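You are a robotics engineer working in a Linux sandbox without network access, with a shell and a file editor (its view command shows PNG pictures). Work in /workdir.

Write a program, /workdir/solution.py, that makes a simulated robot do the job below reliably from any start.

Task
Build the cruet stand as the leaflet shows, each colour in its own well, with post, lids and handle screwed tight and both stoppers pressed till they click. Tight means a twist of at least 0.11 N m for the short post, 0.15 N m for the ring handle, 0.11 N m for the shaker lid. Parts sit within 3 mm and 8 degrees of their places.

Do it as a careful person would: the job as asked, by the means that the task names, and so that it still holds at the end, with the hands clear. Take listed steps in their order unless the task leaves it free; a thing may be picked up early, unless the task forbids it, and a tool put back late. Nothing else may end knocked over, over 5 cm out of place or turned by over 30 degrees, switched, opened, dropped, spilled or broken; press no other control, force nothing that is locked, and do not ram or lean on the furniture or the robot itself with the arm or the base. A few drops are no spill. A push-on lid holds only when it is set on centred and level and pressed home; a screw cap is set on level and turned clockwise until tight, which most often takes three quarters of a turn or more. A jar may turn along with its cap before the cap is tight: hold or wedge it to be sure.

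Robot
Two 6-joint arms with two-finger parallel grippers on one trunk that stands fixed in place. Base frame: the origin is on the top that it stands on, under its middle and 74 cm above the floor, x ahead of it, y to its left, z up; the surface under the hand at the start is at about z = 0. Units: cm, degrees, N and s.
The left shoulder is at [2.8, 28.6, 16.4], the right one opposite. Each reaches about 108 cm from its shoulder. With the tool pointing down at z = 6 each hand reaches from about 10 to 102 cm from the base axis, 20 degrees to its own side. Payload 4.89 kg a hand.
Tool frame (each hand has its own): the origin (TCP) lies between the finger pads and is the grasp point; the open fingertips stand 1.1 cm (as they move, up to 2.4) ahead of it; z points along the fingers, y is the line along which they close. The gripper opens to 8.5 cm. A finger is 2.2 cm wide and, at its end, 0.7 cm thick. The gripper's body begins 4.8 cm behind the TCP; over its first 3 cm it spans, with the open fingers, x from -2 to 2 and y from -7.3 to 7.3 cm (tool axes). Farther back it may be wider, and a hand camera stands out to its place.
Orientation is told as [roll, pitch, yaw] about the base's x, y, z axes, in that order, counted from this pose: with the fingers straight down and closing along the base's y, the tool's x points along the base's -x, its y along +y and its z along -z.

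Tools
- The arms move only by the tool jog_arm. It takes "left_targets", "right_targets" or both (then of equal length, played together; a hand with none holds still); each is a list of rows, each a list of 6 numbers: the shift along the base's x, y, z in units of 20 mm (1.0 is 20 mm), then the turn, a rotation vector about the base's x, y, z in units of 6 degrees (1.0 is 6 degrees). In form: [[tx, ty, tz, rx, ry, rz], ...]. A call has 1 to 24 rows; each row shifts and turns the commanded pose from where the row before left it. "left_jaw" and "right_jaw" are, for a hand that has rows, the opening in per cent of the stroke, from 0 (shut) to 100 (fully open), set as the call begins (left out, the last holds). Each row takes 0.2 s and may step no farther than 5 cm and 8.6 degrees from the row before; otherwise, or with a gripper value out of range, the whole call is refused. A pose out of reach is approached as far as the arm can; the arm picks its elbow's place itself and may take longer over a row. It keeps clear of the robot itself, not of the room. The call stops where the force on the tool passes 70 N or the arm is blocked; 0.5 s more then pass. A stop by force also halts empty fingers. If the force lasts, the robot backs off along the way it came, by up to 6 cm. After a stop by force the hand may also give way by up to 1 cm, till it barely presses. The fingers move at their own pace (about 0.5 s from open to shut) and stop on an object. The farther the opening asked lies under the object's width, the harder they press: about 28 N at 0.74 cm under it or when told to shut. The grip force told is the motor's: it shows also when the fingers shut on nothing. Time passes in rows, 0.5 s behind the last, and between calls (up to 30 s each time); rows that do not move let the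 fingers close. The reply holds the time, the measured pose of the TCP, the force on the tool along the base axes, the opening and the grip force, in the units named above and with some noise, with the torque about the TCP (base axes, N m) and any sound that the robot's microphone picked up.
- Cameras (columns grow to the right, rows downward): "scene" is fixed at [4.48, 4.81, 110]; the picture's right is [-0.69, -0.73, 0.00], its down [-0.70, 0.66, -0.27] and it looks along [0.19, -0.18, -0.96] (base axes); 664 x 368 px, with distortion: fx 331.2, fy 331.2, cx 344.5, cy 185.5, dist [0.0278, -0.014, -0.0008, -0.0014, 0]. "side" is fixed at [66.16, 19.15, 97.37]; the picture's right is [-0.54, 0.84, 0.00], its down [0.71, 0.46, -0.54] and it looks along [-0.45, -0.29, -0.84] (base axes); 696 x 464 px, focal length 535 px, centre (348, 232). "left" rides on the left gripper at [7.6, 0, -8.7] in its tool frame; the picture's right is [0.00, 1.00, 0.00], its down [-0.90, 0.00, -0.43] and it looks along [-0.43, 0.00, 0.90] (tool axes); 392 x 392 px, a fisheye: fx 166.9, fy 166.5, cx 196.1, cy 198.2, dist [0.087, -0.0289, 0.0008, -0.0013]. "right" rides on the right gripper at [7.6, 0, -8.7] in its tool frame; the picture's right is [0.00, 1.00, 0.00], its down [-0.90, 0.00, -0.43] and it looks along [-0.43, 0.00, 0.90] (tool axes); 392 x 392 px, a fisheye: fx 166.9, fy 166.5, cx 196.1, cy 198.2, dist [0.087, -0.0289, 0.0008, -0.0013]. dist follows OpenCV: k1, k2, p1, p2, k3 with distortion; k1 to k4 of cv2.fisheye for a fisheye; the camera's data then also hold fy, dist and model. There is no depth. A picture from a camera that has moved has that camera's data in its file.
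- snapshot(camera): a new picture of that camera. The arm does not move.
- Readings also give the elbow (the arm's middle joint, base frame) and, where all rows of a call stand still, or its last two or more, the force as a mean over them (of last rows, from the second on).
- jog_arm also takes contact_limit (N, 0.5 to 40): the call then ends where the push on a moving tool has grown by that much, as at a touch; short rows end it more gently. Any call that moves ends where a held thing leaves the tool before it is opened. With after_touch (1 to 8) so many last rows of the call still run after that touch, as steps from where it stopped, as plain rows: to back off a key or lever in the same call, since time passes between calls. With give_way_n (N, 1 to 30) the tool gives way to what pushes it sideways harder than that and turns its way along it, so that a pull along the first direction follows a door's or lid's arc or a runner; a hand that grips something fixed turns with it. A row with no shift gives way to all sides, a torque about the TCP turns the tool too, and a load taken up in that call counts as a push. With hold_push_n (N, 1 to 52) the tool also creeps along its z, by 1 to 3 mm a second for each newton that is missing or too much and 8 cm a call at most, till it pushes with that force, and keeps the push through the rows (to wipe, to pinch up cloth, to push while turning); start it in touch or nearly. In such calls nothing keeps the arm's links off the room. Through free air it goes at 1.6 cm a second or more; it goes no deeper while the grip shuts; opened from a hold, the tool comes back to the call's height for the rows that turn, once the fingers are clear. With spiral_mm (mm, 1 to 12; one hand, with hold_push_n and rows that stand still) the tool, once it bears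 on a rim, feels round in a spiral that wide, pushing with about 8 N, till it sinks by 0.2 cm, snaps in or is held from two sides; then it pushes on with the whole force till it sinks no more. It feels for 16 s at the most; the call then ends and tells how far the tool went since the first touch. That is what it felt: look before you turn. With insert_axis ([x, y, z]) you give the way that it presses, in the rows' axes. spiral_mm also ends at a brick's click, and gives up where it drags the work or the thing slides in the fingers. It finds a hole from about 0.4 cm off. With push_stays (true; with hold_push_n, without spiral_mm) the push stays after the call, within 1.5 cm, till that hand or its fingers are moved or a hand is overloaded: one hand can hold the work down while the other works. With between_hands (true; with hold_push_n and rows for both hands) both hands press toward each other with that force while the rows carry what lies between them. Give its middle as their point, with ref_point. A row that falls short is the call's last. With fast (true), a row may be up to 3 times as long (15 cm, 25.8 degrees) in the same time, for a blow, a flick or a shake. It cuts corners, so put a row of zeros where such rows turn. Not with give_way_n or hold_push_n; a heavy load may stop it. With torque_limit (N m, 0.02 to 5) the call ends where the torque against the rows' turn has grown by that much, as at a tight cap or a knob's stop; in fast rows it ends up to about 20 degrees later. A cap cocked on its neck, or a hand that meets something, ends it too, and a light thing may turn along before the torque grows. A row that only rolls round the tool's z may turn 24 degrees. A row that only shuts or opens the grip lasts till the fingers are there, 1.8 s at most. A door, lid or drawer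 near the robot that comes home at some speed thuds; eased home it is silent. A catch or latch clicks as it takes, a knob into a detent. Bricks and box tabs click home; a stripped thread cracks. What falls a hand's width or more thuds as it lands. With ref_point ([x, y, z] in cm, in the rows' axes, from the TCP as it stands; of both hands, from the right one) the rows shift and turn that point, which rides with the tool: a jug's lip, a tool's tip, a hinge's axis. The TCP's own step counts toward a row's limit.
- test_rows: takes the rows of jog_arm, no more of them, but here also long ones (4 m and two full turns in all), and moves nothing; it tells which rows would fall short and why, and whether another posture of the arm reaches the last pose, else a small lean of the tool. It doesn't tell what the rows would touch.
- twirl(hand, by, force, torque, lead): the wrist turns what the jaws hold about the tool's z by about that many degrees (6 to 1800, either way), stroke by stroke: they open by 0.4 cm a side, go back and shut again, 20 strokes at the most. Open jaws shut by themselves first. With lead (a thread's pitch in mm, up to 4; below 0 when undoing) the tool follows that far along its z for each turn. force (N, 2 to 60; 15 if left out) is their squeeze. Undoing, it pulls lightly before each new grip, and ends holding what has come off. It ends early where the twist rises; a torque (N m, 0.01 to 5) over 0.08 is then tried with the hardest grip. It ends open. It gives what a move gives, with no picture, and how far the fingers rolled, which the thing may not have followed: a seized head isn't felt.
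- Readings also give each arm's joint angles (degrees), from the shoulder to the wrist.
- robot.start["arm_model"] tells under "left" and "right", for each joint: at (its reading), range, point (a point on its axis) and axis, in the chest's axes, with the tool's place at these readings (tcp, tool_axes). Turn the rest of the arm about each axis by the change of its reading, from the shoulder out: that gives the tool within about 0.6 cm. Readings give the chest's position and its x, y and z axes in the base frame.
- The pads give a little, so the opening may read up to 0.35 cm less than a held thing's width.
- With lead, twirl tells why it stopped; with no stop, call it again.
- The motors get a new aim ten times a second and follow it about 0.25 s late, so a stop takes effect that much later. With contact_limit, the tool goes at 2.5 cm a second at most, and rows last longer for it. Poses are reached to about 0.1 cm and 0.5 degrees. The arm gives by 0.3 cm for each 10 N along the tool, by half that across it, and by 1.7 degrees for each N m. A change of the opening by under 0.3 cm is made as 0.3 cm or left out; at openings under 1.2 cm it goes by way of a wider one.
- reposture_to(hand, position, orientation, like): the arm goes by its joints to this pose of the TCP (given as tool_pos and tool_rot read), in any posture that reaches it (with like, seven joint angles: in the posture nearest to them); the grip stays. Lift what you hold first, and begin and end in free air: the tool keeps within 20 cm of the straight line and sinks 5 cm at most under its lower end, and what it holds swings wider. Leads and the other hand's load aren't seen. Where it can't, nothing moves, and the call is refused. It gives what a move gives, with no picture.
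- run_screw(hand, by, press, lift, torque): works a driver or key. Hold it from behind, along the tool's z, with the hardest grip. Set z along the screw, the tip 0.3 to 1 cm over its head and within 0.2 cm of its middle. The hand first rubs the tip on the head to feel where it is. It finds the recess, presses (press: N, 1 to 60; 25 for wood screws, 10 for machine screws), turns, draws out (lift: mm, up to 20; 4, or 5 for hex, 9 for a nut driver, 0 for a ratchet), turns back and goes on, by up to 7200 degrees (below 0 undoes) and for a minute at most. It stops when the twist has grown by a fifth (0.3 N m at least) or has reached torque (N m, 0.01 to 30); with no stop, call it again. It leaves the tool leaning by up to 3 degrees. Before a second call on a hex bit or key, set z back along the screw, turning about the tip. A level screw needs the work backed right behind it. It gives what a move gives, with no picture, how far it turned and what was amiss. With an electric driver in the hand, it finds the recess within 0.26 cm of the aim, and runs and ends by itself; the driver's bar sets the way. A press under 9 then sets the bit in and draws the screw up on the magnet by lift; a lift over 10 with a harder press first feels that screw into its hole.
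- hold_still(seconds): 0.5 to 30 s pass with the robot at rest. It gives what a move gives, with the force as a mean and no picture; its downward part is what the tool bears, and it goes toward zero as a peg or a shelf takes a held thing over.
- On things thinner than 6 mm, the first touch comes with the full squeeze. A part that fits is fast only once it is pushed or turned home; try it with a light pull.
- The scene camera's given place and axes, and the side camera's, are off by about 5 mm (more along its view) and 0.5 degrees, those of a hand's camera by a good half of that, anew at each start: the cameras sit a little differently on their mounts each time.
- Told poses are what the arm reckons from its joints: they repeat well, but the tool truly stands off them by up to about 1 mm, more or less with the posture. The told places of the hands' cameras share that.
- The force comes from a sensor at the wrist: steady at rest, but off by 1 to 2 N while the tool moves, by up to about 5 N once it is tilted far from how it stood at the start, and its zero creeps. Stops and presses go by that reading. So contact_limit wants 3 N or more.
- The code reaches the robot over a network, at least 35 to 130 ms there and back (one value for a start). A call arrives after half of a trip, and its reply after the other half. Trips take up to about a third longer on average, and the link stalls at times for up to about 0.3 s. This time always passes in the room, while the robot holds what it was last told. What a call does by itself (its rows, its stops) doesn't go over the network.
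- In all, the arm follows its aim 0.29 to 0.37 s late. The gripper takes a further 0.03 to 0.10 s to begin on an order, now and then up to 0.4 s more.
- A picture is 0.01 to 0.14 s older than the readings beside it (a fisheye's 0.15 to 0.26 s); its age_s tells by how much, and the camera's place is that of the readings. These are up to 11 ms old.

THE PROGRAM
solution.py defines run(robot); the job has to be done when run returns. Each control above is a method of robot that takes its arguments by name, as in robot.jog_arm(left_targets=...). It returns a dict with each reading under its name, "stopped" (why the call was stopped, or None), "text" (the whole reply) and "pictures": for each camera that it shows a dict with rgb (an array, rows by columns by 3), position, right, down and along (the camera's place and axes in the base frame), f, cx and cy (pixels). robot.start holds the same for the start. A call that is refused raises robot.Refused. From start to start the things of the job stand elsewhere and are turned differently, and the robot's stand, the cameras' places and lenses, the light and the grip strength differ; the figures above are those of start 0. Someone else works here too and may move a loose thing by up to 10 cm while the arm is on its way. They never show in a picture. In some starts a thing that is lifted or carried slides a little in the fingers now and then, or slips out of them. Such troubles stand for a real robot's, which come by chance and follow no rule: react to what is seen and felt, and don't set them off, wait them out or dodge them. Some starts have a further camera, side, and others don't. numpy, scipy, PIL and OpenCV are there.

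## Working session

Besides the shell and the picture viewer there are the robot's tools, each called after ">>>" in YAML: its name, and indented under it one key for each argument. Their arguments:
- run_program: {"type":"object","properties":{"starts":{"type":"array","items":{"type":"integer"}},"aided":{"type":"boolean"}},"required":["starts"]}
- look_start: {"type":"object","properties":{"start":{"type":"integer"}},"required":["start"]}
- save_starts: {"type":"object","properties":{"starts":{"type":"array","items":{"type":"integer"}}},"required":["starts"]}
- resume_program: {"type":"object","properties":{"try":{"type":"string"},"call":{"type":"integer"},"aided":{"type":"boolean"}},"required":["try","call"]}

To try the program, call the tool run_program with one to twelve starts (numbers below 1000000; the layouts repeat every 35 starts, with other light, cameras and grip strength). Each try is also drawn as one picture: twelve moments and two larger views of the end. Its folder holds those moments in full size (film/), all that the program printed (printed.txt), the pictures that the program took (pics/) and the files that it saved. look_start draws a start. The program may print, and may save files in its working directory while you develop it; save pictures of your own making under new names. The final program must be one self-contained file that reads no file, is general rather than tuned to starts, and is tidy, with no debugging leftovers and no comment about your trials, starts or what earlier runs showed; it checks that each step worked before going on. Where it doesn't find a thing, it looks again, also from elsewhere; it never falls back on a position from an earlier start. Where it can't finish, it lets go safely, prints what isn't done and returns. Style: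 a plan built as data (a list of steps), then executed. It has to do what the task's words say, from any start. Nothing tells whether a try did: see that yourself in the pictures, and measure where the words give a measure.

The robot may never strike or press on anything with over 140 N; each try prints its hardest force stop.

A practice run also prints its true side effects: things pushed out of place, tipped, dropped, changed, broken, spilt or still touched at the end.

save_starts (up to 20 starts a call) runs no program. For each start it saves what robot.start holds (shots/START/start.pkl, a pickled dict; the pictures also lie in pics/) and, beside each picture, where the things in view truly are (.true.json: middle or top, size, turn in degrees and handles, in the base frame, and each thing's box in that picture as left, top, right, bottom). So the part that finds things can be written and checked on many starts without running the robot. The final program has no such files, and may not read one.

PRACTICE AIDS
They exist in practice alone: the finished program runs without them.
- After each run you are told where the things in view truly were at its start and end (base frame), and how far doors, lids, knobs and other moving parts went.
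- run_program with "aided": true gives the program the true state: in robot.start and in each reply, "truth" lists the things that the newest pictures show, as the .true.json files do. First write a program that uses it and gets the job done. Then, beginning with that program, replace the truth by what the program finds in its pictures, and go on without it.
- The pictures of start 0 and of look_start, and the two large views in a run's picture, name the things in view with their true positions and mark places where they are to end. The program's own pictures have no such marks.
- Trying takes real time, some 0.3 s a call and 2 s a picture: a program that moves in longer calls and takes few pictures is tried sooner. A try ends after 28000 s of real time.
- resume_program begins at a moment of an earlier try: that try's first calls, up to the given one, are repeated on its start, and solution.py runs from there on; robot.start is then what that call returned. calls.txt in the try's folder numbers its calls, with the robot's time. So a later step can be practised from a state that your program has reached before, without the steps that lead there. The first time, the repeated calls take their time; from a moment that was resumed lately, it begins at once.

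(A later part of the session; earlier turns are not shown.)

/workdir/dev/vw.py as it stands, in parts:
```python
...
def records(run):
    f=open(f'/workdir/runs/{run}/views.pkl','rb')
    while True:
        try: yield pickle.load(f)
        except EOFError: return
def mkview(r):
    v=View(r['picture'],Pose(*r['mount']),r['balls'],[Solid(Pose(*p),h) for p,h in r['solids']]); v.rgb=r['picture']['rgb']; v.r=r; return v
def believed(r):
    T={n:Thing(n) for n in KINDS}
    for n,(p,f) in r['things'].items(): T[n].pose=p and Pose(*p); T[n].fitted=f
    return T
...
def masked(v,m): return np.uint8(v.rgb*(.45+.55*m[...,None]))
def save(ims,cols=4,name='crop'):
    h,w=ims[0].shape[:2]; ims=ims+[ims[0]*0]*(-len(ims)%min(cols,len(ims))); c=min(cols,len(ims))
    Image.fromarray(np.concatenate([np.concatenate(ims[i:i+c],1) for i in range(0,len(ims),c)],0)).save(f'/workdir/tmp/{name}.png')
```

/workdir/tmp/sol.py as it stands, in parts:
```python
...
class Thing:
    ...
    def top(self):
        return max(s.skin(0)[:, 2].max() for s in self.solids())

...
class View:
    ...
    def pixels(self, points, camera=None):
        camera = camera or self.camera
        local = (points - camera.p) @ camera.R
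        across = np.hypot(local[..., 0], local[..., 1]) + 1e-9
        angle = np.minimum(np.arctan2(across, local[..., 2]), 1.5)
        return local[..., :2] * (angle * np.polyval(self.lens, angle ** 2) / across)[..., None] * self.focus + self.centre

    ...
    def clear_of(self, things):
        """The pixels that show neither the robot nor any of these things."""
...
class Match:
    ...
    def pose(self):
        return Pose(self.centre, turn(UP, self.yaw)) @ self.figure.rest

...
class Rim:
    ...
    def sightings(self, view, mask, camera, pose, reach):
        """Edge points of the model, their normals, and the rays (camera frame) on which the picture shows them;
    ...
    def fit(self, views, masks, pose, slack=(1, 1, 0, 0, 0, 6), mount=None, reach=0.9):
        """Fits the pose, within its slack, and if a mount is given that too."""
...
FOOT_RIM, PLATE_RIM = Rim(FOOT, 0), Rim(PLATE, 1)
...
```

```bash
cd /workdir; cat src/85_fitting.py src/90_plan.py; cat dev/harness.py
```

```text
# ----------------------------------------------------------------------------- fitting the parts

AROUND = np.concatenate([[[0, 0, 0]], circle(0, 0, 0.13, 0, 60), circle(0, 0, 0.26, 0, 36), circle(0, 0, 0.4, 0, 30)])

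MISS = 0.6


@dataclass
class Seat:
    """Heights of a part's lower end: on the rim if it misses, set on, and home. Of a thread also its pitch,
    the twist that counts as tight, and the turn and the opening of the fingers for one stroke."""
    rim: float
    rest: float
    home: float
    pitch: float = 0.0
    twist: float = 0.0
    stroke: int = 0
    opening: float = 0.0


POST_SEAT = Seat(3.2, 2.33, FOOT_TOP, 0.125, 0.11, 120, 2.8)
PLATE_ON_POST = Seat(STUD_TOP, PLATE_SEAT, PLATE_SEAT)
HOLE = Seat(PLATE_TOP, 3.2, 3.2)
WELL = Seat(FOOT_TOP, WELL_FLOOR, WELL_FLOOR)
LID_SEAT = Seat(8.2, 7.65, 7.2, 0.3, 0.11, 120, 4.3)
NECK = Seat(13.0, 11.85, 11.7)
HANDLE_SEAT = Seat(STUD_TOP, 6.72, 6.4, 0.09, 0.15, 180, 5.8)


class Builder(Handler):
    """The actions of the plan."""

    def spot(self, well, frame=None):
        """Where a well, or else the middle of the stand, is; as the plate has it, once that is on."""
        frame = frame or (self.cell.plate if self.cell.plate.fitted else self.cell.foot)
        return frame.pose([*WELLS.get(well, (0, 0))[:2], 0])

    def bring(self, part, well, seat):
        """Fetches the part and holds it over its place on the stand. Returns the arm and the part's aim."""
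        def places():
            yaws = [0.0] if part.kind is PLATE else YAWS
            return [Pose(at_height(self.spot(well), seat.home), self.cell.foot.pose.R @ turn(UP, yaw)) for yaw in yaws]

        arm = self.fetch(part, places(), seat.stroke)
        if part.kind is PLATE:
            self.look_past_plate(arm)
        place = self.carry(arm, places(), seat.stroke)
        if part.kind is PLATE:
            self.eyes.measure_plate(arm)
        else:
            self.eyes.measure_stand(arm)
        return arm, Pose(at_height(self.spot(well), seat.home), place.R)

    def look_past_plate(self, arm):
        """Checks the foot from beside it, since the plate in the hand hides what is right below."""
        R = arm.tool_for(self.cell.foot.pose).R
        arm.rise()
        for yaw in (0, 30, -30, 60, -60, 90, -90, 135, -135, 180):
            axes = turn(UP, yaw) @ R
            beside = arm.lifted(Pose(self.cell.foot.pose.p - axes[:, 0] * 19, axes), self.cell.cruise + 3, arm.width)
            if arm.rate([[beside]], arm.width, cruising=True)[0][0] > 0 and arm.travel(beside) and self.eyes.measure_stand(arm, 0.5):
                return

    def probe(self, arm, aim, seat, offset, clear=0.35):
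        """Lowers the load beside the aim till it touches. Returns the height of its lower end."""
        arm.settle(arm.tool_for(Pose(at_height(aim.p + offset, seat.rim + clear), aim.R)))
        arm.touch(seat.rim + clear + 0.3 - seat.rest)
        return arm.load_pose.p[2]

    def gauge(self, arm, aim, seat):
        """Misses the seat on purpose: the height of the touch tells how far the load has slid in the fingers."""
        across = aim.R @ arm.hold.R[1] * MISS
        offset = min(across, -across, key=lambda d: np.linalg.norm(aim.p + d - self.spot(None)))
        arm.descend(arm.tool_for(Pose(at_height(aim.p + offset, seat.rim + 1.5), aim.R)))
        height = self.probe(arm, aim, seat, offset, 1.1)
        if height > seat.rim + 0.12:
            arm.slid(height - seat.rim)
        return height

    def feel_in(self, arm, aim, seat, height=None):
        """Lowers the load past the rim of its seat, trying round the aim while it meets that rim."""
        height, offsets = height or self.gauge(arm, aim, seat), list(AROUND)
        floor = WELL_FLOOR if seat is HOLE else seat.rest - 0.25
        while not floor < height < 0.45 * seat.rim + 0.55 * seat.rest:
            if not offsets:
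                raise Trouble(f'the {arm.load.name} does not go in')
            arm.shift(UP * max(seat.rim + 0.35 - arm.load_pose.p[2], 0))
            height = self.probe(arm, aim, seat, offsets.pop(0))
            if height > seat.rim + 0.2:
                arm.slid(height - seat.rim)
                offsets = list(AROUND)

    def join(self, arm, height):
        """The load is a piece of the stand from now on, though the fingers are still shut on it."""
        part, pose = arm.load, arm.load_pose
        part.pose, part.fitted = Pose(at_height(pose.p, height), turn(UP, pose.yaw)), True
        arm.load = arm.hold = None
        self.cell.cruise = max(self.cell.cruise, min(height + part.kind.height, 15.2) + 1.5)

    def set_on(self, part, well, seat):
        """Ends with the part on its seat and a hand shut on it, which is returned."""
        if part.fitted:
            return self.regrip(part, seat)
        arm, aim = self.bring(part, well, seat)
        self.feel_in(arm, aim, seat)
        self.join(arm, seat.home)
        return arm

    def regrip(self, part, seat):
        def grip(i):
            return part.pose.shifted(UP * (seat.rest - seat.home)) @ part.kind.top_grip(YAWS[i])

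        opening = part.kind.width + 1.2
        ways = ways_to([grip(i) for i in range(len(YAWS))], Pose([0, 0, 0]), seat.stroke)
        for arm, beside, i in itertools.islice(self.cell.choices(ways, opening, [part]), 12):
            arm.other.park(beside)
            if arm.travel(arm.lifted(grip(i), self.cell.cruise, opening), opening, then=[grip(i)]):
                self.eyes.measure_stand(arm)
                arm.descend(grip(i))
                arm.grip(0)
                return arm
        raise Trouble(f'no hand gets at the {part.name}')

    # -- threads

    def twist(self, arm):
        """The torque about the tool's axis that opposes a clockwise turn."""
        return -arm.torque @ arm.pose.R[:, 2]

    def screw(self, arm, seat, strokes):
        """Grips and grips again for so many clockwise strokes; yields the turn that is left of the present one."""
        start, turns = arm.aim, (seat.rest - seat.home) / seat.pitch
        for k in range(strokes):
            if k:
                arm.grip(seat.opening)
                arm.roll(-seat.stroke)
                arm.go(start.shifted(-UP * seat.pitch * min(k * seat.stroke / 360, turns)))
                arm.grip(0)
            arm.shift(-UP * 0.15, rest=1)
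            while (left := seat.stroke - wrap(start.yaw - arm.aim.yaw - 90) - 90) > 1.5:
                yield left
            arm.shift(UP * 0.15)

    def screw_tight(self, arm, part, seat, creep):
        """Screws the part down till the twist rises, then creeps on till it is well over the twist asked."""
        idle, readings, seated = self.twist(arm), [], False
        needed = 360 * (seat.rest - seat.home) / seat.pitch
        for left in self.screw(arm, seat, int(1.3 * needed / seat.stroke) + 4):
            if not seated:
                seated = arm.roll(left, 8, seat.pitch * left / 360, torque_limit=0.8 * seat.twist)
                continue
            arm.roll(creep, creep / 2)
            readings.append(self.twist(arm) - idle)
            best = max(np.median(readings[k:k + 3]) for k in range(len(readings) - 2)) if len(readings) > 2 else 0
            if best > 1.7 * seat.twist or (best > 1.25 * seat.twist and len(readings) > 24):
                arm.grip(part.kind.width + 1.3)
                return best
            if len(readings) > 40:
                readings, seated = [], False
        raise Trouble(f'the {part.name} does not get tight')

    def press_on(self, arm, top, force):
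        """Sets the shut fingertips on top of what was just let go, and presses. Returns the height of that top."""
        arm.go(Pose(at_height(arm.aim.p, top + fingertip(0) + 0.8), arm.aim.R), 1.5)
        arm.grip(0)
        idle = arm.force[2]
        if not arm.touch(1.8):
            raise Trouble('the fingertips met nothing')
        met, self.cell.heard = arm.pose.p[2] - fingertip(0), ''
        for _ in range(12):
            if arm.force[2] - idle > force - 2 or 'heard: snap' in self.cell.heard:
                break
            arm.shift(-UP * min(0.03 * (force - arm.force[2] + idle), 0.3), pace=0.15)
        return met

    # -- the steps

    def look_round(self):
        self.eyes.survey()

    def free_shoulders(self):
        """Moves a cruet away that stands where a shoulder would sweep over it."""
        for cruet in (self.things['vinegar'], self.things['oil']):
            if cruet.pose is not None and cruet.upright and self.cell.from_shoulders(cruet.pose.p) < 24.5:
                self.move_aside(cruet)

    def screw_post(self, post):
        arm = self.set_on(post, None, POST_SEAT)
        self.screw_tight(arm, post, POST_SEAT, 5)
        arm.rise()

    def lay_plate(self, plate):
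        self.eyes.look_at_stand()
        arm, aim = self.bring(plate, None, PLATE_ON_POST)
        self.feel_in(arm, Pose(aim.p, self.cell.foot.pose.R), PLATE_ON_POST)
        self.join(arm, PLATE_SEAT)
        plate.pose = self.cell.foot.pose.shifted(UP * PLATE_SEAT)
        arm.grip(PLATE.width + 1.0)
        arm.rise()

    def stand_in_well(self, vessel):
        arm, aim = self.bring(vessel, vessel.name, WELL)
        self.feel_in(arm, aim, HOLE)
        self.feel_in(arm, Pose(self.spot(vessel.name, self.cell.foot), aim.R), WELL, HOLE.rest)
        self.join(arm, WELL_FLOOR)
        arm.grip(vessel.kind.width + 1.0)
        arm.rise()

    def screw_lid(self, lid, shaker):
        """Runs the lid down in the fingers, then tightens it under the fingertips, whose push keeps the shaker from turning."""
        seat = LID_SEAT
        arm = self.set_on(lid, shaker.name, seat)
        start = arm.aim
        for left in self.screw(arm, seat, 5):
            if arm.roll(left, 12, seat.pitch * left / 360, torque_limit=0.15):
                break
        arm.grip(seat.opening)
        for force in (48, 52, 56, 56):
            arm.go(start.shifted(UP * 2.6))
            idle, readings = self.twist(arm), []
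            top = self.press_on(arm, seat.rest + LID.height, force)
            for _ in range(6):
                arm.roll(15, 5)
                readings.append(self.twist(arm) - idle)
            arm.shift(UP * 3, pace=0.6)
            if np.median(readings[-4:]) > 1.25 * seat.twist and top < seat.home + LID.height + 0.2:
                return arm.rise()
        raise Trouble(f'the {lid.name} does not get tight')

    def press_stopper(self, stopper, cruet):
        arm = self.set_on(stopper, cruet.name, NECK)
        arm.grip(STOPPER.width + 1.0)
        top = self.press_on(arm, NECK.rest + STOPPER.height, 42)
        arm.shift(UP * 4, pace=0.8)
        if 'heard: snap' not in self.cell.heard and abs(top - STOPPER.height - NECK.home) > 0.07:
            raise Trouble(f'the {stopper.name} did not click')

    def screw_handle(self, handle):
        arm = self.set_on(handle, None, HANDLE_SEAT)
        self.screw_tight(arm, handle, HANDLE_SEAT, 2)
        arm.rise(8)

    def withdraw(self):
        for arm in self.cell.arms:
            arm.rise()
            arm.park(self.cell.parkings(arm)[0])

    def recover(self, thoroughly):
        """Gets the hands clear and empty, and finds what has gone missing."""
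        for arm in self.cell.arms:
            if not arm.load and arm.force[2] > 8:
                arm.shift(UP * 0.03 * arm.force[2])
            if not arm.load and arm.width > 0.3 and arm.pose.p[2] < self.cell.cruise + 3:
                arm.grip(min(arm.width + 0.8, STROKE))
            arm.rise(3)
        if thoroughly and self.cell.outline is not None:
            self.eyes.review()
        self.eyes.search()
        for arm in self.cell.arms:
            if arm.load:
                self.put_down(arm, self.resting_poses(arm.load, arm.load.kind.stands))

    def let_go(self):
        """Sets down whatever is held, wherever there is room, and takes the hands away."""
        for arm in self.cell.arms:
            with suppress(Trouble):
                if arm.load:
                    self.put_down(arm, self.resting_poses(arm.load, arm.load.kind.stands))
            with suppress(Trouble):
                if arm.load:
                    arm.touch(arm.pose.p[2], pace=0.5)
            arm.load = None
            with suppress(Trouble):
                arm.grip(min(arm.width + 1.0, STROKE))
                arm.rise(8)
        with suppress(Trouble):
            self.withdraw()
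# ----------------------------------------------------------------------------- the job

@dataclass
class Step:
    aim: str
    action: object
    parts: tuple = ()


PLAN = [
    Step('find the parts', Builder.look_round),
    Step('make room for the shoulders', Builder.free_shoulders),
    Step('screw the post onto the foot', Builder.screw_post, ('post',)),
    Step('lay the guard plate on the post', Builder.lay_plate, ('plate',)),
    Step('stand the cup in its well', Builder.stand_in_well, ('cup',)),
    Step('stand the pepper shaker in its well', Builder.stand_in_well, ('pepper',)),
    Step('stand the salt shaker in its well', Builder.stand_in_well, ('salt',)),
    Step('screw a lid onto the pepper shaker', Builder.screw_lid, ('lid 1', 'pepper')),
    Step('screw a lid onto the salt shaker', Builder.screw_lid, ('lid 2', 'salt')),
    Step('stand the vinegar cruet in its well', Builder.stand_in_well, ('vinegar',)),
    Step('stand the oil cruet in its well', Builder.stand_in_well, ('oil',)),
    Step('press a stopper into the vinegar cruet', Builder.press_stopper, ('stopper 1', 'vinegar')),
    Step('press a stopper into the oil cruet', Builder.press_stopper, ('stopper 2', 'oil')),
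    Step('screw the ring handle onto the post', Builder.screw_handle, ('handle',)),
    Step('take the hands away', Builder.withdraw),
]
ATTEMPTS = 6


def carry_out(builder, step):
    """True once the step has worked."""
    parts = [builder.things[name] for name in step.parts]
    for attempt in range(ATTEMPTS):
        try:
            builder.cell.whim = 0.15 * attempt
            if attempt or any(part.pose is None for part in parts):
                builder.recover(thoroughly=attempt in (2, 4))
            if any(part.pose is None for part in parts):
                raise Trouble('a part is nowhere in sight')
            step.action(builder, *parts)
            return True
        except Trouble as trouble:
            print(f'{step.aim}: {trouble}')
    return False


def run(robot):
    builder = Builder(robot)
    for number, step in enumerate(PLAN):
        if not carry_out(builder, step):
            builder.let_go()
            print('Not done:', '; '.join(rest.aim for rest in PLAN[number:]))
            return
    print('The cruet stand is built.')
# ---- dev harness
import os,json,pickle,time,sys
exec(open('/workdir/dev/aid.py').read().split('def take_truth')[0])
np.set_printoptions(precision=2,suppress=True,linewidth=170)
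CFG=json.load(open('/workdir/tmp/cfg.json'))
class Proxy:
    def __init__(s,robot,n=0): s.r=robot; s.n=n; s.start=robot.start; s.Refused=robot.Refused; s.truth={}; s.clock=0; s.f=open('trace.txt','w',buffering=1); s.last=None; s.B=None; s.e=None
    def __getattr__(s,name):
        f=getattr(s.r,name)
        def call(**kw):
            s.n+=1; r=f(**kw); s.clock=r.get('clock',s.clock)
            if name=='snapshot': s.last=r.get('truth'); s.on_snap(r,kw)
            if 'left the tool' in str(r.get('stopped')): print('   LEFT',s.n,sys._getframe(3).f_code.co_name,sys._getframe(4).f_code.co_name,sys._getframe(5).f_code.co_name,[r[h+'_tool_pos'] for h in('left','right') if h+'_targets' in kw])
            if name=='test_rows' and 'short' in r['text']: s.f.write(f"{s.n} TEST {r['text'][:500]!r}\n")
            if name=='jog_arm' and ('reach' in r['text'] or r['stopped'] and 'asked' not in r['stopped']): s.f.write(f"{s.n} STOP {r['stopped']} {[l for l in r['text'].splitlines() if 'reach' in l]} q{r['left_joint angles']} {r['right_joint angles']}\n")
            if name=='jog_arm':
                h='left' if 'left_targets' in kw else 'right'
                ex=['TOUCH' if 'changed by as' in l else l[-110:] for l in r['text'].split('\n') if not l.startswith(('left','right','chest','clock','stops so far'))]
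                st=[]; fr=sys._getframe(2)
                while fr and len(st)<8 and fr.f_code.co_name!='carry_out': st.append(fr.f_code.co_name); fr=fr.f_back
                s.f.write(f"{s.n} {s.clock:.0f} {'<'.join([x for x in st[1:] if x not in('go','shift','g')][:3])} {h[0]} {r[h+'_tool_pos']} {r[h+'_tool_rot']} w{r[h+'_width']} F{r[h+'_wrist_force']} T{r[h+'_wrist_torque']} {ex or ''}\n")
                B=s.B; arm=B and B.cell.arms[h=='right']
                if arm and arm.load and CFG.get('watch') and 'truth' in r:
                    s.n+=1; s.last=s.r.snapshot(camera=h)['truth']; arm.read(r); e=true_of(s,arm.load,arm.load_pose,True)
                    if s.e is None or s.e[0] is not arm.load: s.e=(arm.load,np.zeros(4))
                    if e is not None: e[:3]=(e[:3]@arm.pose.R).round(1)
                    if e is None or s.e[1] is None or np.abs(e-s.e[1])[:3].max()>.3 or abs(e[3]-s.e[1][3])>2.5:
                        if e is not None or s.e[1] is not None: print('   SLIDE',s.n,'t%.0f'%s.clock,arm.load.name,[x for x in st[1:] if x not in('go','shift','g')][:2],'z%.1f'%arm.pose.p[2],'w',arm.width,s.e[1],'->',e)
                        s.e=(arm.load,e)
                elif arm and not arm.load and not arm.other.load: s.e=None
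                for l in ex:
                    if 'heard' in l and 'snap' not in l: print('   ',s.n,l)
            return r
        return call
    def on_snap(s,r,kw):
        fr=sys._getframe(3); s.f.write(f"{s.n} snap {kw['camera']} {fr.f_code.co_name}\n")
def true_of(P,th,pose,raw=False):
    n=th.name.split()[0]; L=[t for t in (P.last or []) if TRUE_NAMES.get(t['name'])==n]
    if not L or pose is None: return None
    c=pose(UP*th.kind.height/2); t=min(L,key=lambda t:np.linalg.norm(c-t['centre']))
    if raw: return np.r_[np.array(t['centre'])-c,t['tilt']-np.degrees(np.arccos(np.clip(pose.R[2,2],-1,1)))].round(1)
    return f"{th.name} err{c-np.array(t['centre'])} tilt{t['tilt']} dyaw{wrap(pose.yaw-t['yaw']):.0f}"
def pk(p): return None if p is None else (p.p,p.R)
def up(p): return None if p is None else Pose(*p)
def dump(B):
    c=B.cell
    return dict(things={n:{k:(pk(v) if k=='pose' else v) for k,v in vars(t).items() if k not in('kind','name')} for n,t in B.things.items()},outline=c.outline,wall=c.wall,cruise=c.cruise,
        mounts=[pk(B.eyes.mounts[a]) for a in c.arms],cal=[a in B.eyes.calibrated for a in c.arms],model=c.robot.start['arm_model'])
def restore(B,D):
    c=B.cell; c.outline,c.wall,c.cruise=D['outline'],D['wall'],D['cruise']
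    for n,d in D['things'].items():
        for k,v in d.items(): setattr(B.things[n],k,up(v) if k=='pose' else v)
    for a,m,k in zip(c.arms,D['mounts'],D['cal']):
        B.eyes.mounts[a]=up(m)
        if k: B.eyes.calibrated.add(a)
def hook(cls,name,after):
    f=getattr(cls,name)
    def g(s,*a,**k):
        r=f(s,*a,**k); after(s,r,*a,**k); return r
    setattr(cls,name,g)
_carry_out,_run=carry_out,run
def run(robot):
    global Builder,carry_out,PLAN
    first=0; D=None; P=Proxy(robot)
    if 'arm_model' not in robot.start or robot.start['clock']>0 or CFG.get('fresh'):
        t,first=CFG['resume']; D=pickle.load(open(f'/workdir/runs/{t}/state{first}.pkl','rb'))
        if not CFG.get('fresh'): P.n=D['n']; robot.start['arm_model']=D['model']
    def log(*a): P.f.write('# '+' '.join(map(str,a))+'\n')
    def shot(s,v,arm,*a,**k):
        if P.last:
            for e in s.cell.arms:
                if e.load: log('inhand',true_of(P,e.load,e.load_pose))
    hook(Eyes,'shoot',shot)
    VI=open('views.pkl','wb'); vinit=View.__init__
    def vi(s,picture,mount,balls,solids):
        vinit(s,picture,mount,balls,solids); fr=sys._getframe(1); st=[]
        while fr and fr.f_code.co_name!='carry_out': st.append(fr.f_code.co_name); fr=fr.f_back
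        pickle.dump(dict(n=P.n,picture=picture,mount=pk(mount),balls=balls,solids=[(pk(x.pose),x.half) for x in solids],truth=P.last,stack=st,
            things={n:(pk(t.pose),t.fitted) for n,t in P.B.things.items()}),VI); VI.flush()
    View.__init__=vi
    hook(Arm,'rest',lambda a,r: np.linalg.norm(a.aim.p-a.pose.p)>.13 and log('AIMOFF',a.aim.p-a.pose.p))
    hook(Eyes,'check',lambda s,r,arm,place,part=None,view=None: part and log('check',r,true_of(P,part,part.pose)))
    hook(Eyes,'match_again',lambda s,m,views,th,*a: log('  match',th.name,'q%.2f s%.2f'%(m.quality,m.seen),(m.pose.p-th.pose.p)[:2]) if m.quality<.45 or np.linalg.norm(m.pose.p-th.pose.p)>.5 else 0)
    hook(Rim,'fit',lambda s,r,views,masks,pose,*a,**k: log('rim',len(views),r.pose.p-pose.p,'dyaw %.1f close %d/%d play %.2f'%(wrap(r.pose.yaw-pose.yaw),r.close,r.in_sight,r.play)))
    hook(Eyes,'measure_stand',lambda s,r,arm,*a,**k: log('stand',true_of(P,s.cell.foot,s.cell.foot.pose),true_of(P,s.cell.plate,s.cell.plate.pose)))
    hook(Builder,'screw_tight',lambda s,r,*a: log('twist',r))
    hook(Builder,'press_on',lambda s,r,*a: log('press top %.2f'%r))
    hook(Arm,'slid',lambda a,r,d: print('    slid',P.n,a.load.name,'%.2f'%d))
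    init=Builder.__init__
    def binit(s,r):
        init(s,r); P.B=s
        if D: restore(s,D)
    Builder.__init__=binit
    full=PLAN; PLAN=full[first:CFG.get('stop',99)]; marks=[]
    def carry_out(b,step):
        k=full.index(step); d=dump(b); d['n']=P.n; pickle.dump(d,open(f'state{k}.pkl','wb')); log('STEP',k,step.aim); marks.append(f'{k}:{P.n}')
        if CFG.get('do'): exec(CFG['do'],globals(),{'B':b,'P':P}); return False
        return _carry_out(b,step)
    t0=time.time()
    try: _run(P)
    finally: print('calls',*marks,'end',P.n,'robot %d s real %d s'%(P.clock,time.time()-t0))
```

```bash
cd /workdir; for s in 3 4 8 16 29; do echo "== $s"; cut -c1-220 runs/046_start$s/printed.txt | head -40; done; ls runs/046_start4; cat dev/vw.py; cat tmp/crop.py
```

```text
== 3
   LEFT 119 follow travel carry [[43.12, 0.67, 15.84]]
    119 heard: thud
screw the post onto the foot: the post has slipped out of the fingers
screw the post onto the foot: a part is nowhere in sight
screw the post onto the foot: a part is nowhere in sight
screw the post onto the foot: a part is nowhere in sight
screw the post onto the foot: a part is nowhere in sight
screw the post onto the foot: a part is nowhere in sight
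Not done: screw the post onto the foot; lay the guard plate on the post; stand the cup in its well; stand the pepper shaker in its well; stand the salt shaker in its well; screw a lid onto the pepper shaker; screw a lid 
calls 0:0 1:100 2:100 end 751 robot 912 s real 565 s
== 4
make room for the shoulders: the right arm stopped: out of reach
make room for the shoulders: the right arm stopped: out of reach
stand the oil cruet in its well: no longer in its place: foot
stand the oil cruet in its well: no longer in its place: foot
stand the oil cruet in its well: no longer in its place: foot
stand the oil cruet in its well: no longer in its place: foot
stand the oil cruet in its well: no longer in its place: foot
screw the ring handle onto the post: no longer in its place: foot
screw the ring handle onto the post: no way to carry the handle
screw the ring handle onto the post: no way to carry the handle
screw the ring handle onto the post: no way to carry the handle
screw the ring handle onto the post: no way to carry the handle
screw the ring handle onto the post: no way to carry the handle
Not done: screw the ring handle onto the post; take the hands away
calls 0:0 1:100 2:324 3:477 4:518 5:556 6:589 7:620 8:696 9:773 10:814 11:1189 12:1250 13:1313 end 1500 robot 2211 s real 1459 s
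== 8
    slid 200 post 0.14
   LEFT 538 follow travel carry [[36.57, 14.75, 18.45]]
    538 heard: thud
screw a lid onto the salt shaker: the lid 2 has slipped out of the fingers
screw a lid onto the salt shaker: no longer in its place: lid 2
screw a lid onto the salt shaker: the fingertips met nothing
screw a lid onto the salt shaker: the fingertips met nothing
screw a lid onto the salt shaker: the fingertips met nothing
   LEFT 831 roll screw_lid carry_out [[33.99, 2.19, 10.67]]
screw a lid onto the salt shaker: refused: row 1 steps farther than a row can; nothing moved
Not done: screw a lid onto the salt shaker; stand the vinegar cruet in its well; stand the oil cruet in its well; press a stopper into the vinegar cruet; press a stopper into the oil cruet; screw the ring handle onto the
calls 0:0 1:100 2:100 3:275 4:321 5:353 6:383 7:415 8:522 end 840 robot 1227 s real 820 s
== 16
screw the post onto the foot: no longer in its place: post
press a stopper into the vinegar cruet: the right arm stopped: out of reach
press a stopper into the vinegar cruet: there is no room for the hand
press a stopper into the vinegar cruet: there is no room for the hand
press a stopper into the vinegar cruet: there is no room for the hand
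press a stopper into the vinegar cruet: there is no room for the hand
press a stopper into the vinegar cruet: there is no room for the hand
Not done: press a stopper into the vinegar cruet; press a stopper into the oil cruet; screw the ring handle onto the post; take the hands away
calls 0:0 1:100 2:100 3:248 4:284 5:314 6:347 7:379 8:501 9:627 10:659 11:693 end 1803 robot 1832 s real 1224 s
== 29
lay the guard plate on the post: the plate does not hang as it was taken
The cruet stand is built.
calls 0:0 1:100 2:127 3:256 4:351 5:384 6:416 7:447 8:524 9:599 10:632 11:662 12:726 13:811 14:920 end 924 robot 1446 s real 996 s
calls.txt
film
film.png
pics
printed.txt
solution.py
state0.pkl
state1.pkl
state10.pkl
state11.pkl
state12.pkl
state13.pkl
state2.pkl
state3.pkl
state4.pkl
state5.pkl
state6.pkl
state7.pkl
state8.pkl
state9.pkl
trace.txt
views.pkl
import sys; sys.path[:0]=['/workdir/dev','/workdir/tmp']
from mock import *
from PIL import Image,ImageDraw
np.set_printoptions(precision=2)
def records(run):
    f=open(f'/workdir/runs/{run}/views.pkl','rb')
    while True:
        try: yield pickle.load(f)
        except EOFError: return
def mkview(r):
    v=View(r['picture'],Pose(*r['mount']),r['balls'],[Solid(Pose(*p),h) for p,h in r['solids']]); v.rgb=r['picture']['rgb']; v.r=r; return v
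def believed(r):
    T={n:Thing(n) for n in KINDS}
    for n,(p,f) in r['things'].items(): T[n].pose=p and Pose(*p); T[n].fitted=f
    return T
def true(r,n,near=None):
    L=[t for t in r['truth'] or [] if TRUE_NAMES.get(t['name'])==n.split()[0]]
    return min(L,key=lambda t:0 if near is None else np.linalg.norm(near-t['centre'])) if L else None
def masked(v,m): return np.uint8(v.rgb*(.45+.55*m[...,None]))
def save(ims,cols=4,name='crop'):
    h,w=ims[0].shape[:2]; ims=ims+[ims[0]*0]*(-len(ims)%min(cols,len(ims))); c=min(cols,len(ims))
    Image.fromarray(np.concatenate([np.concatenate(ims[i:i+c],1) for i in range(0,len(ims),c)],0)).save(f'/workdir/tmp/{name}.png')
"""crop.py run x y z size [n] [first last] : crops round a place from the run's hand pictures"""
import sys,json,glob,os; sys.path.insert(0,'dev')
from mock import *
from PIL import Image,ImageDraw
def pics(run,a=0,b=9999):
    for f in sorted(glob.glob(f'/workdir/runs/{run}/pics/*.json'),key=lambda f:int(os.path.basename(f).split('_')[0])):
        n=int(os.path.basename(f).split('_')[0])
        if f.endswith(('left.json','right.json')) and a<=n<=b:
            d=json.load(open(f)); d['rgb']=np.array(Image.open(f[:-4]+'png').convert('RGB')); yield n,d
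if __name__=='__main__':
    run=sys.argv[1]; c=np.array(list(map(float,sys.argv[2:5]))); size=float(sys.argv[5]); N=int(sys.argv[6]); rng=list(map(int,sys.argv[7:9])) or [0,9999]
    L=[]
    for n,d in pics(run,*rng):
        cam=Pose(d['position'],np.stack([d[k] for k in('right','down','along')],1)); v=unit(c-cam.p)
        if v@cam.R[:,2]>.55: L.append((n,d,cam,np.linalg.norm(c-cam.p),-v[2]))
    L=[l for l in L if l[4]>.6][:N]; W=190; im=Image.new('RGB',(W*min(len(L),6),W*((len(L)+5)//6)))
    for j,(n,d,cam,r,s) in enumerate(L):
        V_=View.__new__(View); V_.camera=cam; V_.focus=np.array([d['f'],d['fy']]); V_.centre=np.array([d['cx'],d['cy']]); V_.lens=np.r_[d['dist'][::-1],1]
        t=Image.fromarray(cv2.remap(d['rgb'],V_.pixels(plane(c,size,2*size/W,c[2])[::-1]).astype(np.float32),None,cv2.INTER_CUBIC)); ImageDraw.Draw(t).text((2,2),f'{n} d{r:.0f}',fill='red'); im.paste(t,(j%6*W,j//6*W))
    im.save('/workdir/tmp/crop.png')
```

View /workdir/runs/046_start4/film.png

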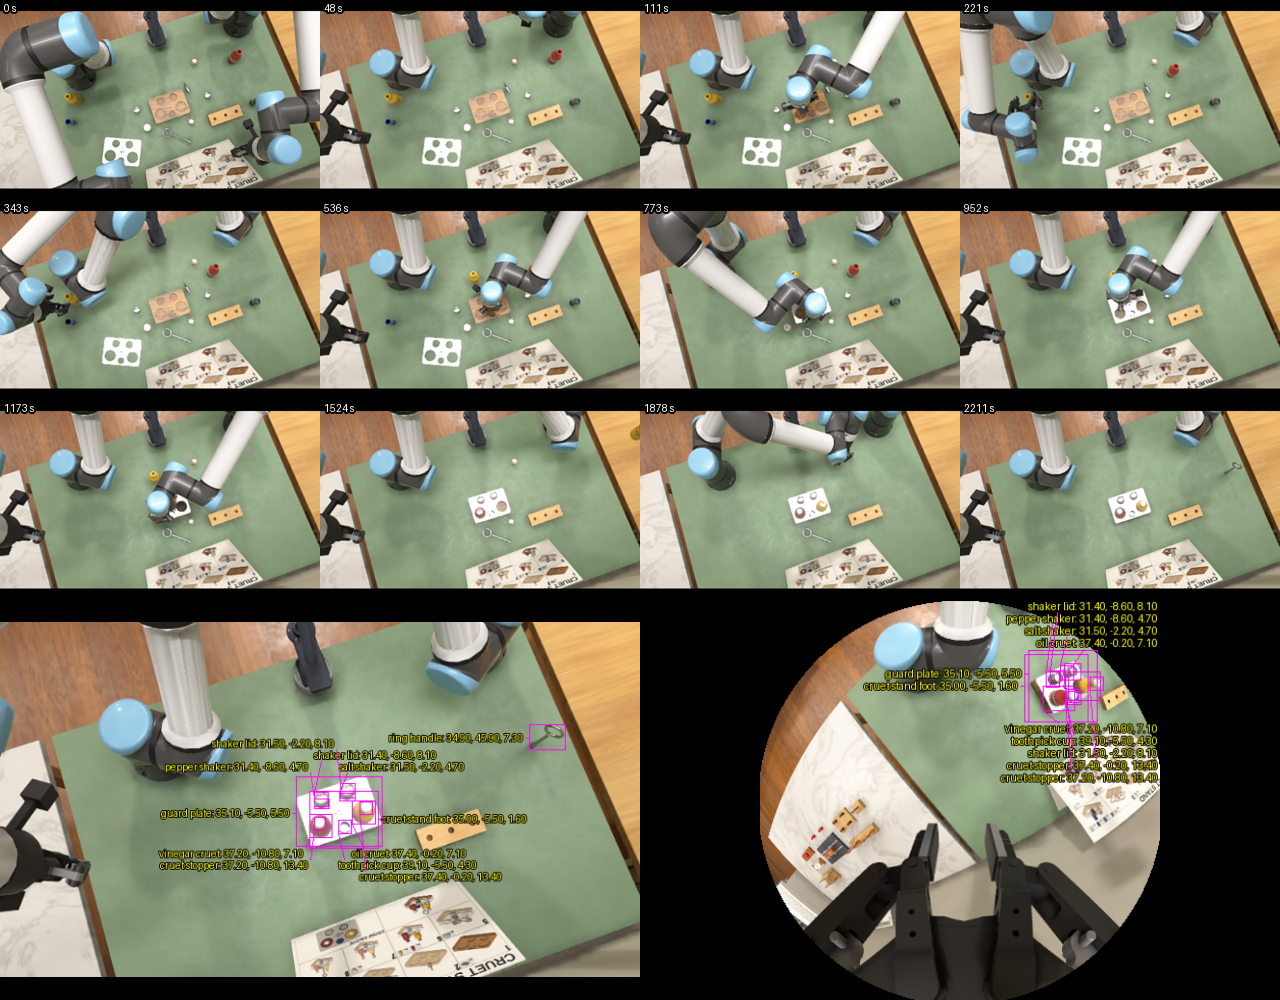

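```bash
cd /workdir; grep -n -E "^# (STEP|rim|stand|  match|check)|STOP" runs/046_start4/trace.txt | awk '/STEP 10/,/STEP 11/' | cut -c1-200 | head -90
```

```text
887:# STEP 10 stand the oil cruet in its well
891:# check True oil err[-0.35  0.15  0.  ] tilt0 dyaw-102
895:# check True oil err[-0.35  0.08  0.  ] tilt0 dyaw-102
907:# rim 1 [0.12 0.12 0.  ] dyaw -1.9 close 22/55 play 0.10
923:# rim 3 [0.08 0.05 0.  ] dyaw 0.2 close 78/80 play 0.02
930:#   match stopper 1 q0.00 s0.00 [-0.95 -1.43]
931:#   match stopper 1 q0.00 s0.00 [-0.15 -0.35]
939:# check True oil err[-0.15  0.    0.  ] tilt0 dyaw-101
943:#   match foot q0.61 s0.24 [-0.67 -0.17]
944:# check True oil err[-0.15  0.    0.  ] tilt0 dyaw-101
948:#   match foot q0.66 s0.21 [-1.01  0.  ]
949:# check True oil err[-0.15  0.07  0.  ] tilt0 dyaw-101
961:# rim 1 [-0.01 -0.09  0.  ] dyaw -0.3 close 24/57 play 0.06
977:# rim 3 [ 0.   -0.01  0.  ] dyaw -0.0 close 77/81 play 0.02
1026:#   match stopper 1 q0.00 s0.00 [-1.05 -1.31]
1027:#   match stopper 1 q0.00 s0.00 [-0.23 -0.27]
1035:#   match foot q0.62 s0.24 [-0.5  -0.17]
1036:# check True oil err[-0.17  0.    0.  ] tilt0 dyaw-102
1040:#   match foot q0.64 s0.24 [-0.67 -0.17]
1041:# check True oil err[-0.25  0.07  0.  ] tilt0 dyaw-102
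1045:#   match foot q0.68 s0.21 [-1.01  0.  ]
1046:# check True oil err[-0.25  0.    0.  ] tilt0 dyaw-102
1058:# rim 1 [ 0.01 -0.06  0.  ] dyaw -0.8 close 26/58 play 0.11
1074:# rim 3 [-0.02  0.    0.  ] dyaw 0.1 close 78/80 play 0.02
1081:#   match stopper 1 q0.00 s0.00 [-0.98 -1.39]
1082:#   match stopper 1 q0.00 s0.00 [-0.17 -0.32]
1090:# check True oil err[-0.25 -0.03  0.  ] tilt0 dyaw-102
1094:#   match stopper 1 q0.98 s0.06 [-0.17 -0.67]
1095:# check True oil err[-0.18 -0.03  0.  ] tilt0 dyaw-102
1099:#   match stopper 1 q0.93 s0.12 [-0.05 -0.68]
1100:# check True oil err[-0.18  0.05  0.  ] tilt0 dyaw-102
1112:# rim 1 [-0.01 -0.06  0.  ] dyaw -0.4 close 31/61 play 0.07
1128:# rim 3 [0.03 0.01 0.  ] dyaw -0.1 close 80/81 play 0.02
1177:#   match stopper 1 q0.00 s0.00 [ 1.42 -1.02]
1178:#   match stopper 1 q0.00 s0.00 [-1.17 -1.57]
1186:#   match stopper 1 q0.00 s0.00 [ 1.95 -2.22]
1187:#   match stopper 1 q0.00 s0.00 [0.3  0.78]
1188:# check True oil err[-0.23 -0.03  0.  ] tilt0 dyaw-102
1192:#   match foot q0.62 s0.24 [-0.5  -0.17]
1193:# check True oil err[-0.15 -0.03  0.  ] tilt0 dyaw-102
1197:#   match foot q0.67 s0.21 [-1.01  0.  ]
1198:# check True oil err[-0.15 -0.03  0.  ] tilt0 dyaw-102
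1210:# rim 1 [-0.07 -0.12  0.  ] dyaw -0.1 close 24/63 play 0.07
1227:# rim 3 [-0.02  0.    0.  ] dyaw 0.0 close 79/81 play 0.02
1234:#   match stopper 1 q0.00 s0.00 [-0.98 -1.39]
1235:#   match stopper 1 q0.00 s0.00 [-0.17 -0.32]
1243:#   match foot q0.65 s0.23 [-0.67 -0.17]
1244:# check True oil err[-0.18 -0.03  0.  ] tilt0 dyaw-102
1249:# check True oil err[-0.18  0.05  0.  ] tilt0 dyaw-102
1253:# check True oil err[-0.1   0.05  0.  ] tilt0 dyaw-102
1265:# rim 1 [0.02 0.03 0.  ] dyaw -0.0 close 57/57 play 0.03
1266:#   match handle q0.00 s0.00 [-0.51 -4.53]
1267:#   match handle q0.00 s0.00 [-0.32 -2.47]
1268:#   match stopper 1 q0.92 s0.35 [0.51 0.08]
1269:# stand foot err[-0.04  0.12  0.  ] tilt0 dyaw-1 plate err[-0.04  0.12 -0.  ] tilt0 dyaw0
1297:# STEP 11 press a stopper into the vinegar cruet
```

```bash
cd /workdir; cat > tmp/e1.py <<'E'
import sys; sys.path.insert(0,'dev')
from vw import *
run=sys.argv[1]; ims=[]
for r in records(run):
    if 'measure_stand' in r['stack'] and int(sys.argv[2])<=r['n']<=int(sys.argv[3]):
        v=mkview(r); T=believed(r); top,rim=(T['plate'],PLATE_RIM) if T['plate'].fitted else (T['foot'],FOOT_RIM)
        m=v.clear_of([t for t in T.values() if t not in (T['foot'],top)])
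        f=rim.fit([v],[m],top.pose); print(r['n'],f.close,f.in_sight,f.play,f.pose.p-top.pose.p)
        c=v.pixels(top.pose.p); S=3
        im=Image.fromarray(masked(v,m)).resize((392*S,392*S),Image.BICUBIC); d=ImageDraw.Draw(im)
        pts,nor,rays,_=rim.sightings(v,m,v.camera,top.pose,0.9)
        for p in v.pixels(top.pose(pts)): d.ellipse([(p[0]+.5)*S-1,(p[1]+.5)*S-1,(p[0]+.5)*S+1,(p[1]+.5)*S+1],fill='blue')
        for p in v.pixels(v.camera(rays)): d.ellipse([(p[0]+.5)*S-1,(p[1]+.5)*S-1,(p[0]+.5)*S+1,(p[1]+.5)*S+1],fill='red')
        ims.append(np.array(im.crop((int(c[0]*S)-300,int(c[1]*S)-300,int(c[0]*S)+300,int(c[1]*S)+200))))
save(ims[:4],2)
E
python3 tmp/e1.py 046_start4 814 1500
```

```text
832 22.0 55.0 0.10345583687718407 [0.12 0.12 0.  ]
880 24.0 57.0 0.059537655509329164 [-0.01 -0.09  0.  ]
972 26.0 58.0 0.11166877980720549 [ 0.01 -0.06  0.  ]
1020 31.0 61.0 0.0680928940577612 [-0.01 -0.06  0.  ]
1112 24.0 63.0 0.06587716096994743 [-0.07 -0.12  0.  ]
1162 57.0 57.0 0.03451177620525291 [0.02 0.03 0.  ]
1235 57.0 57.0 0.029564020078930376 [ 0.04 -0.06  0.  ]
1296 47.0 47.0 0.027786510988925144 [-0.01  0.02  0.  ]
1344 7.0 59.0 0.5413940717839525 [-0.57  0.13  0.  ]
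```

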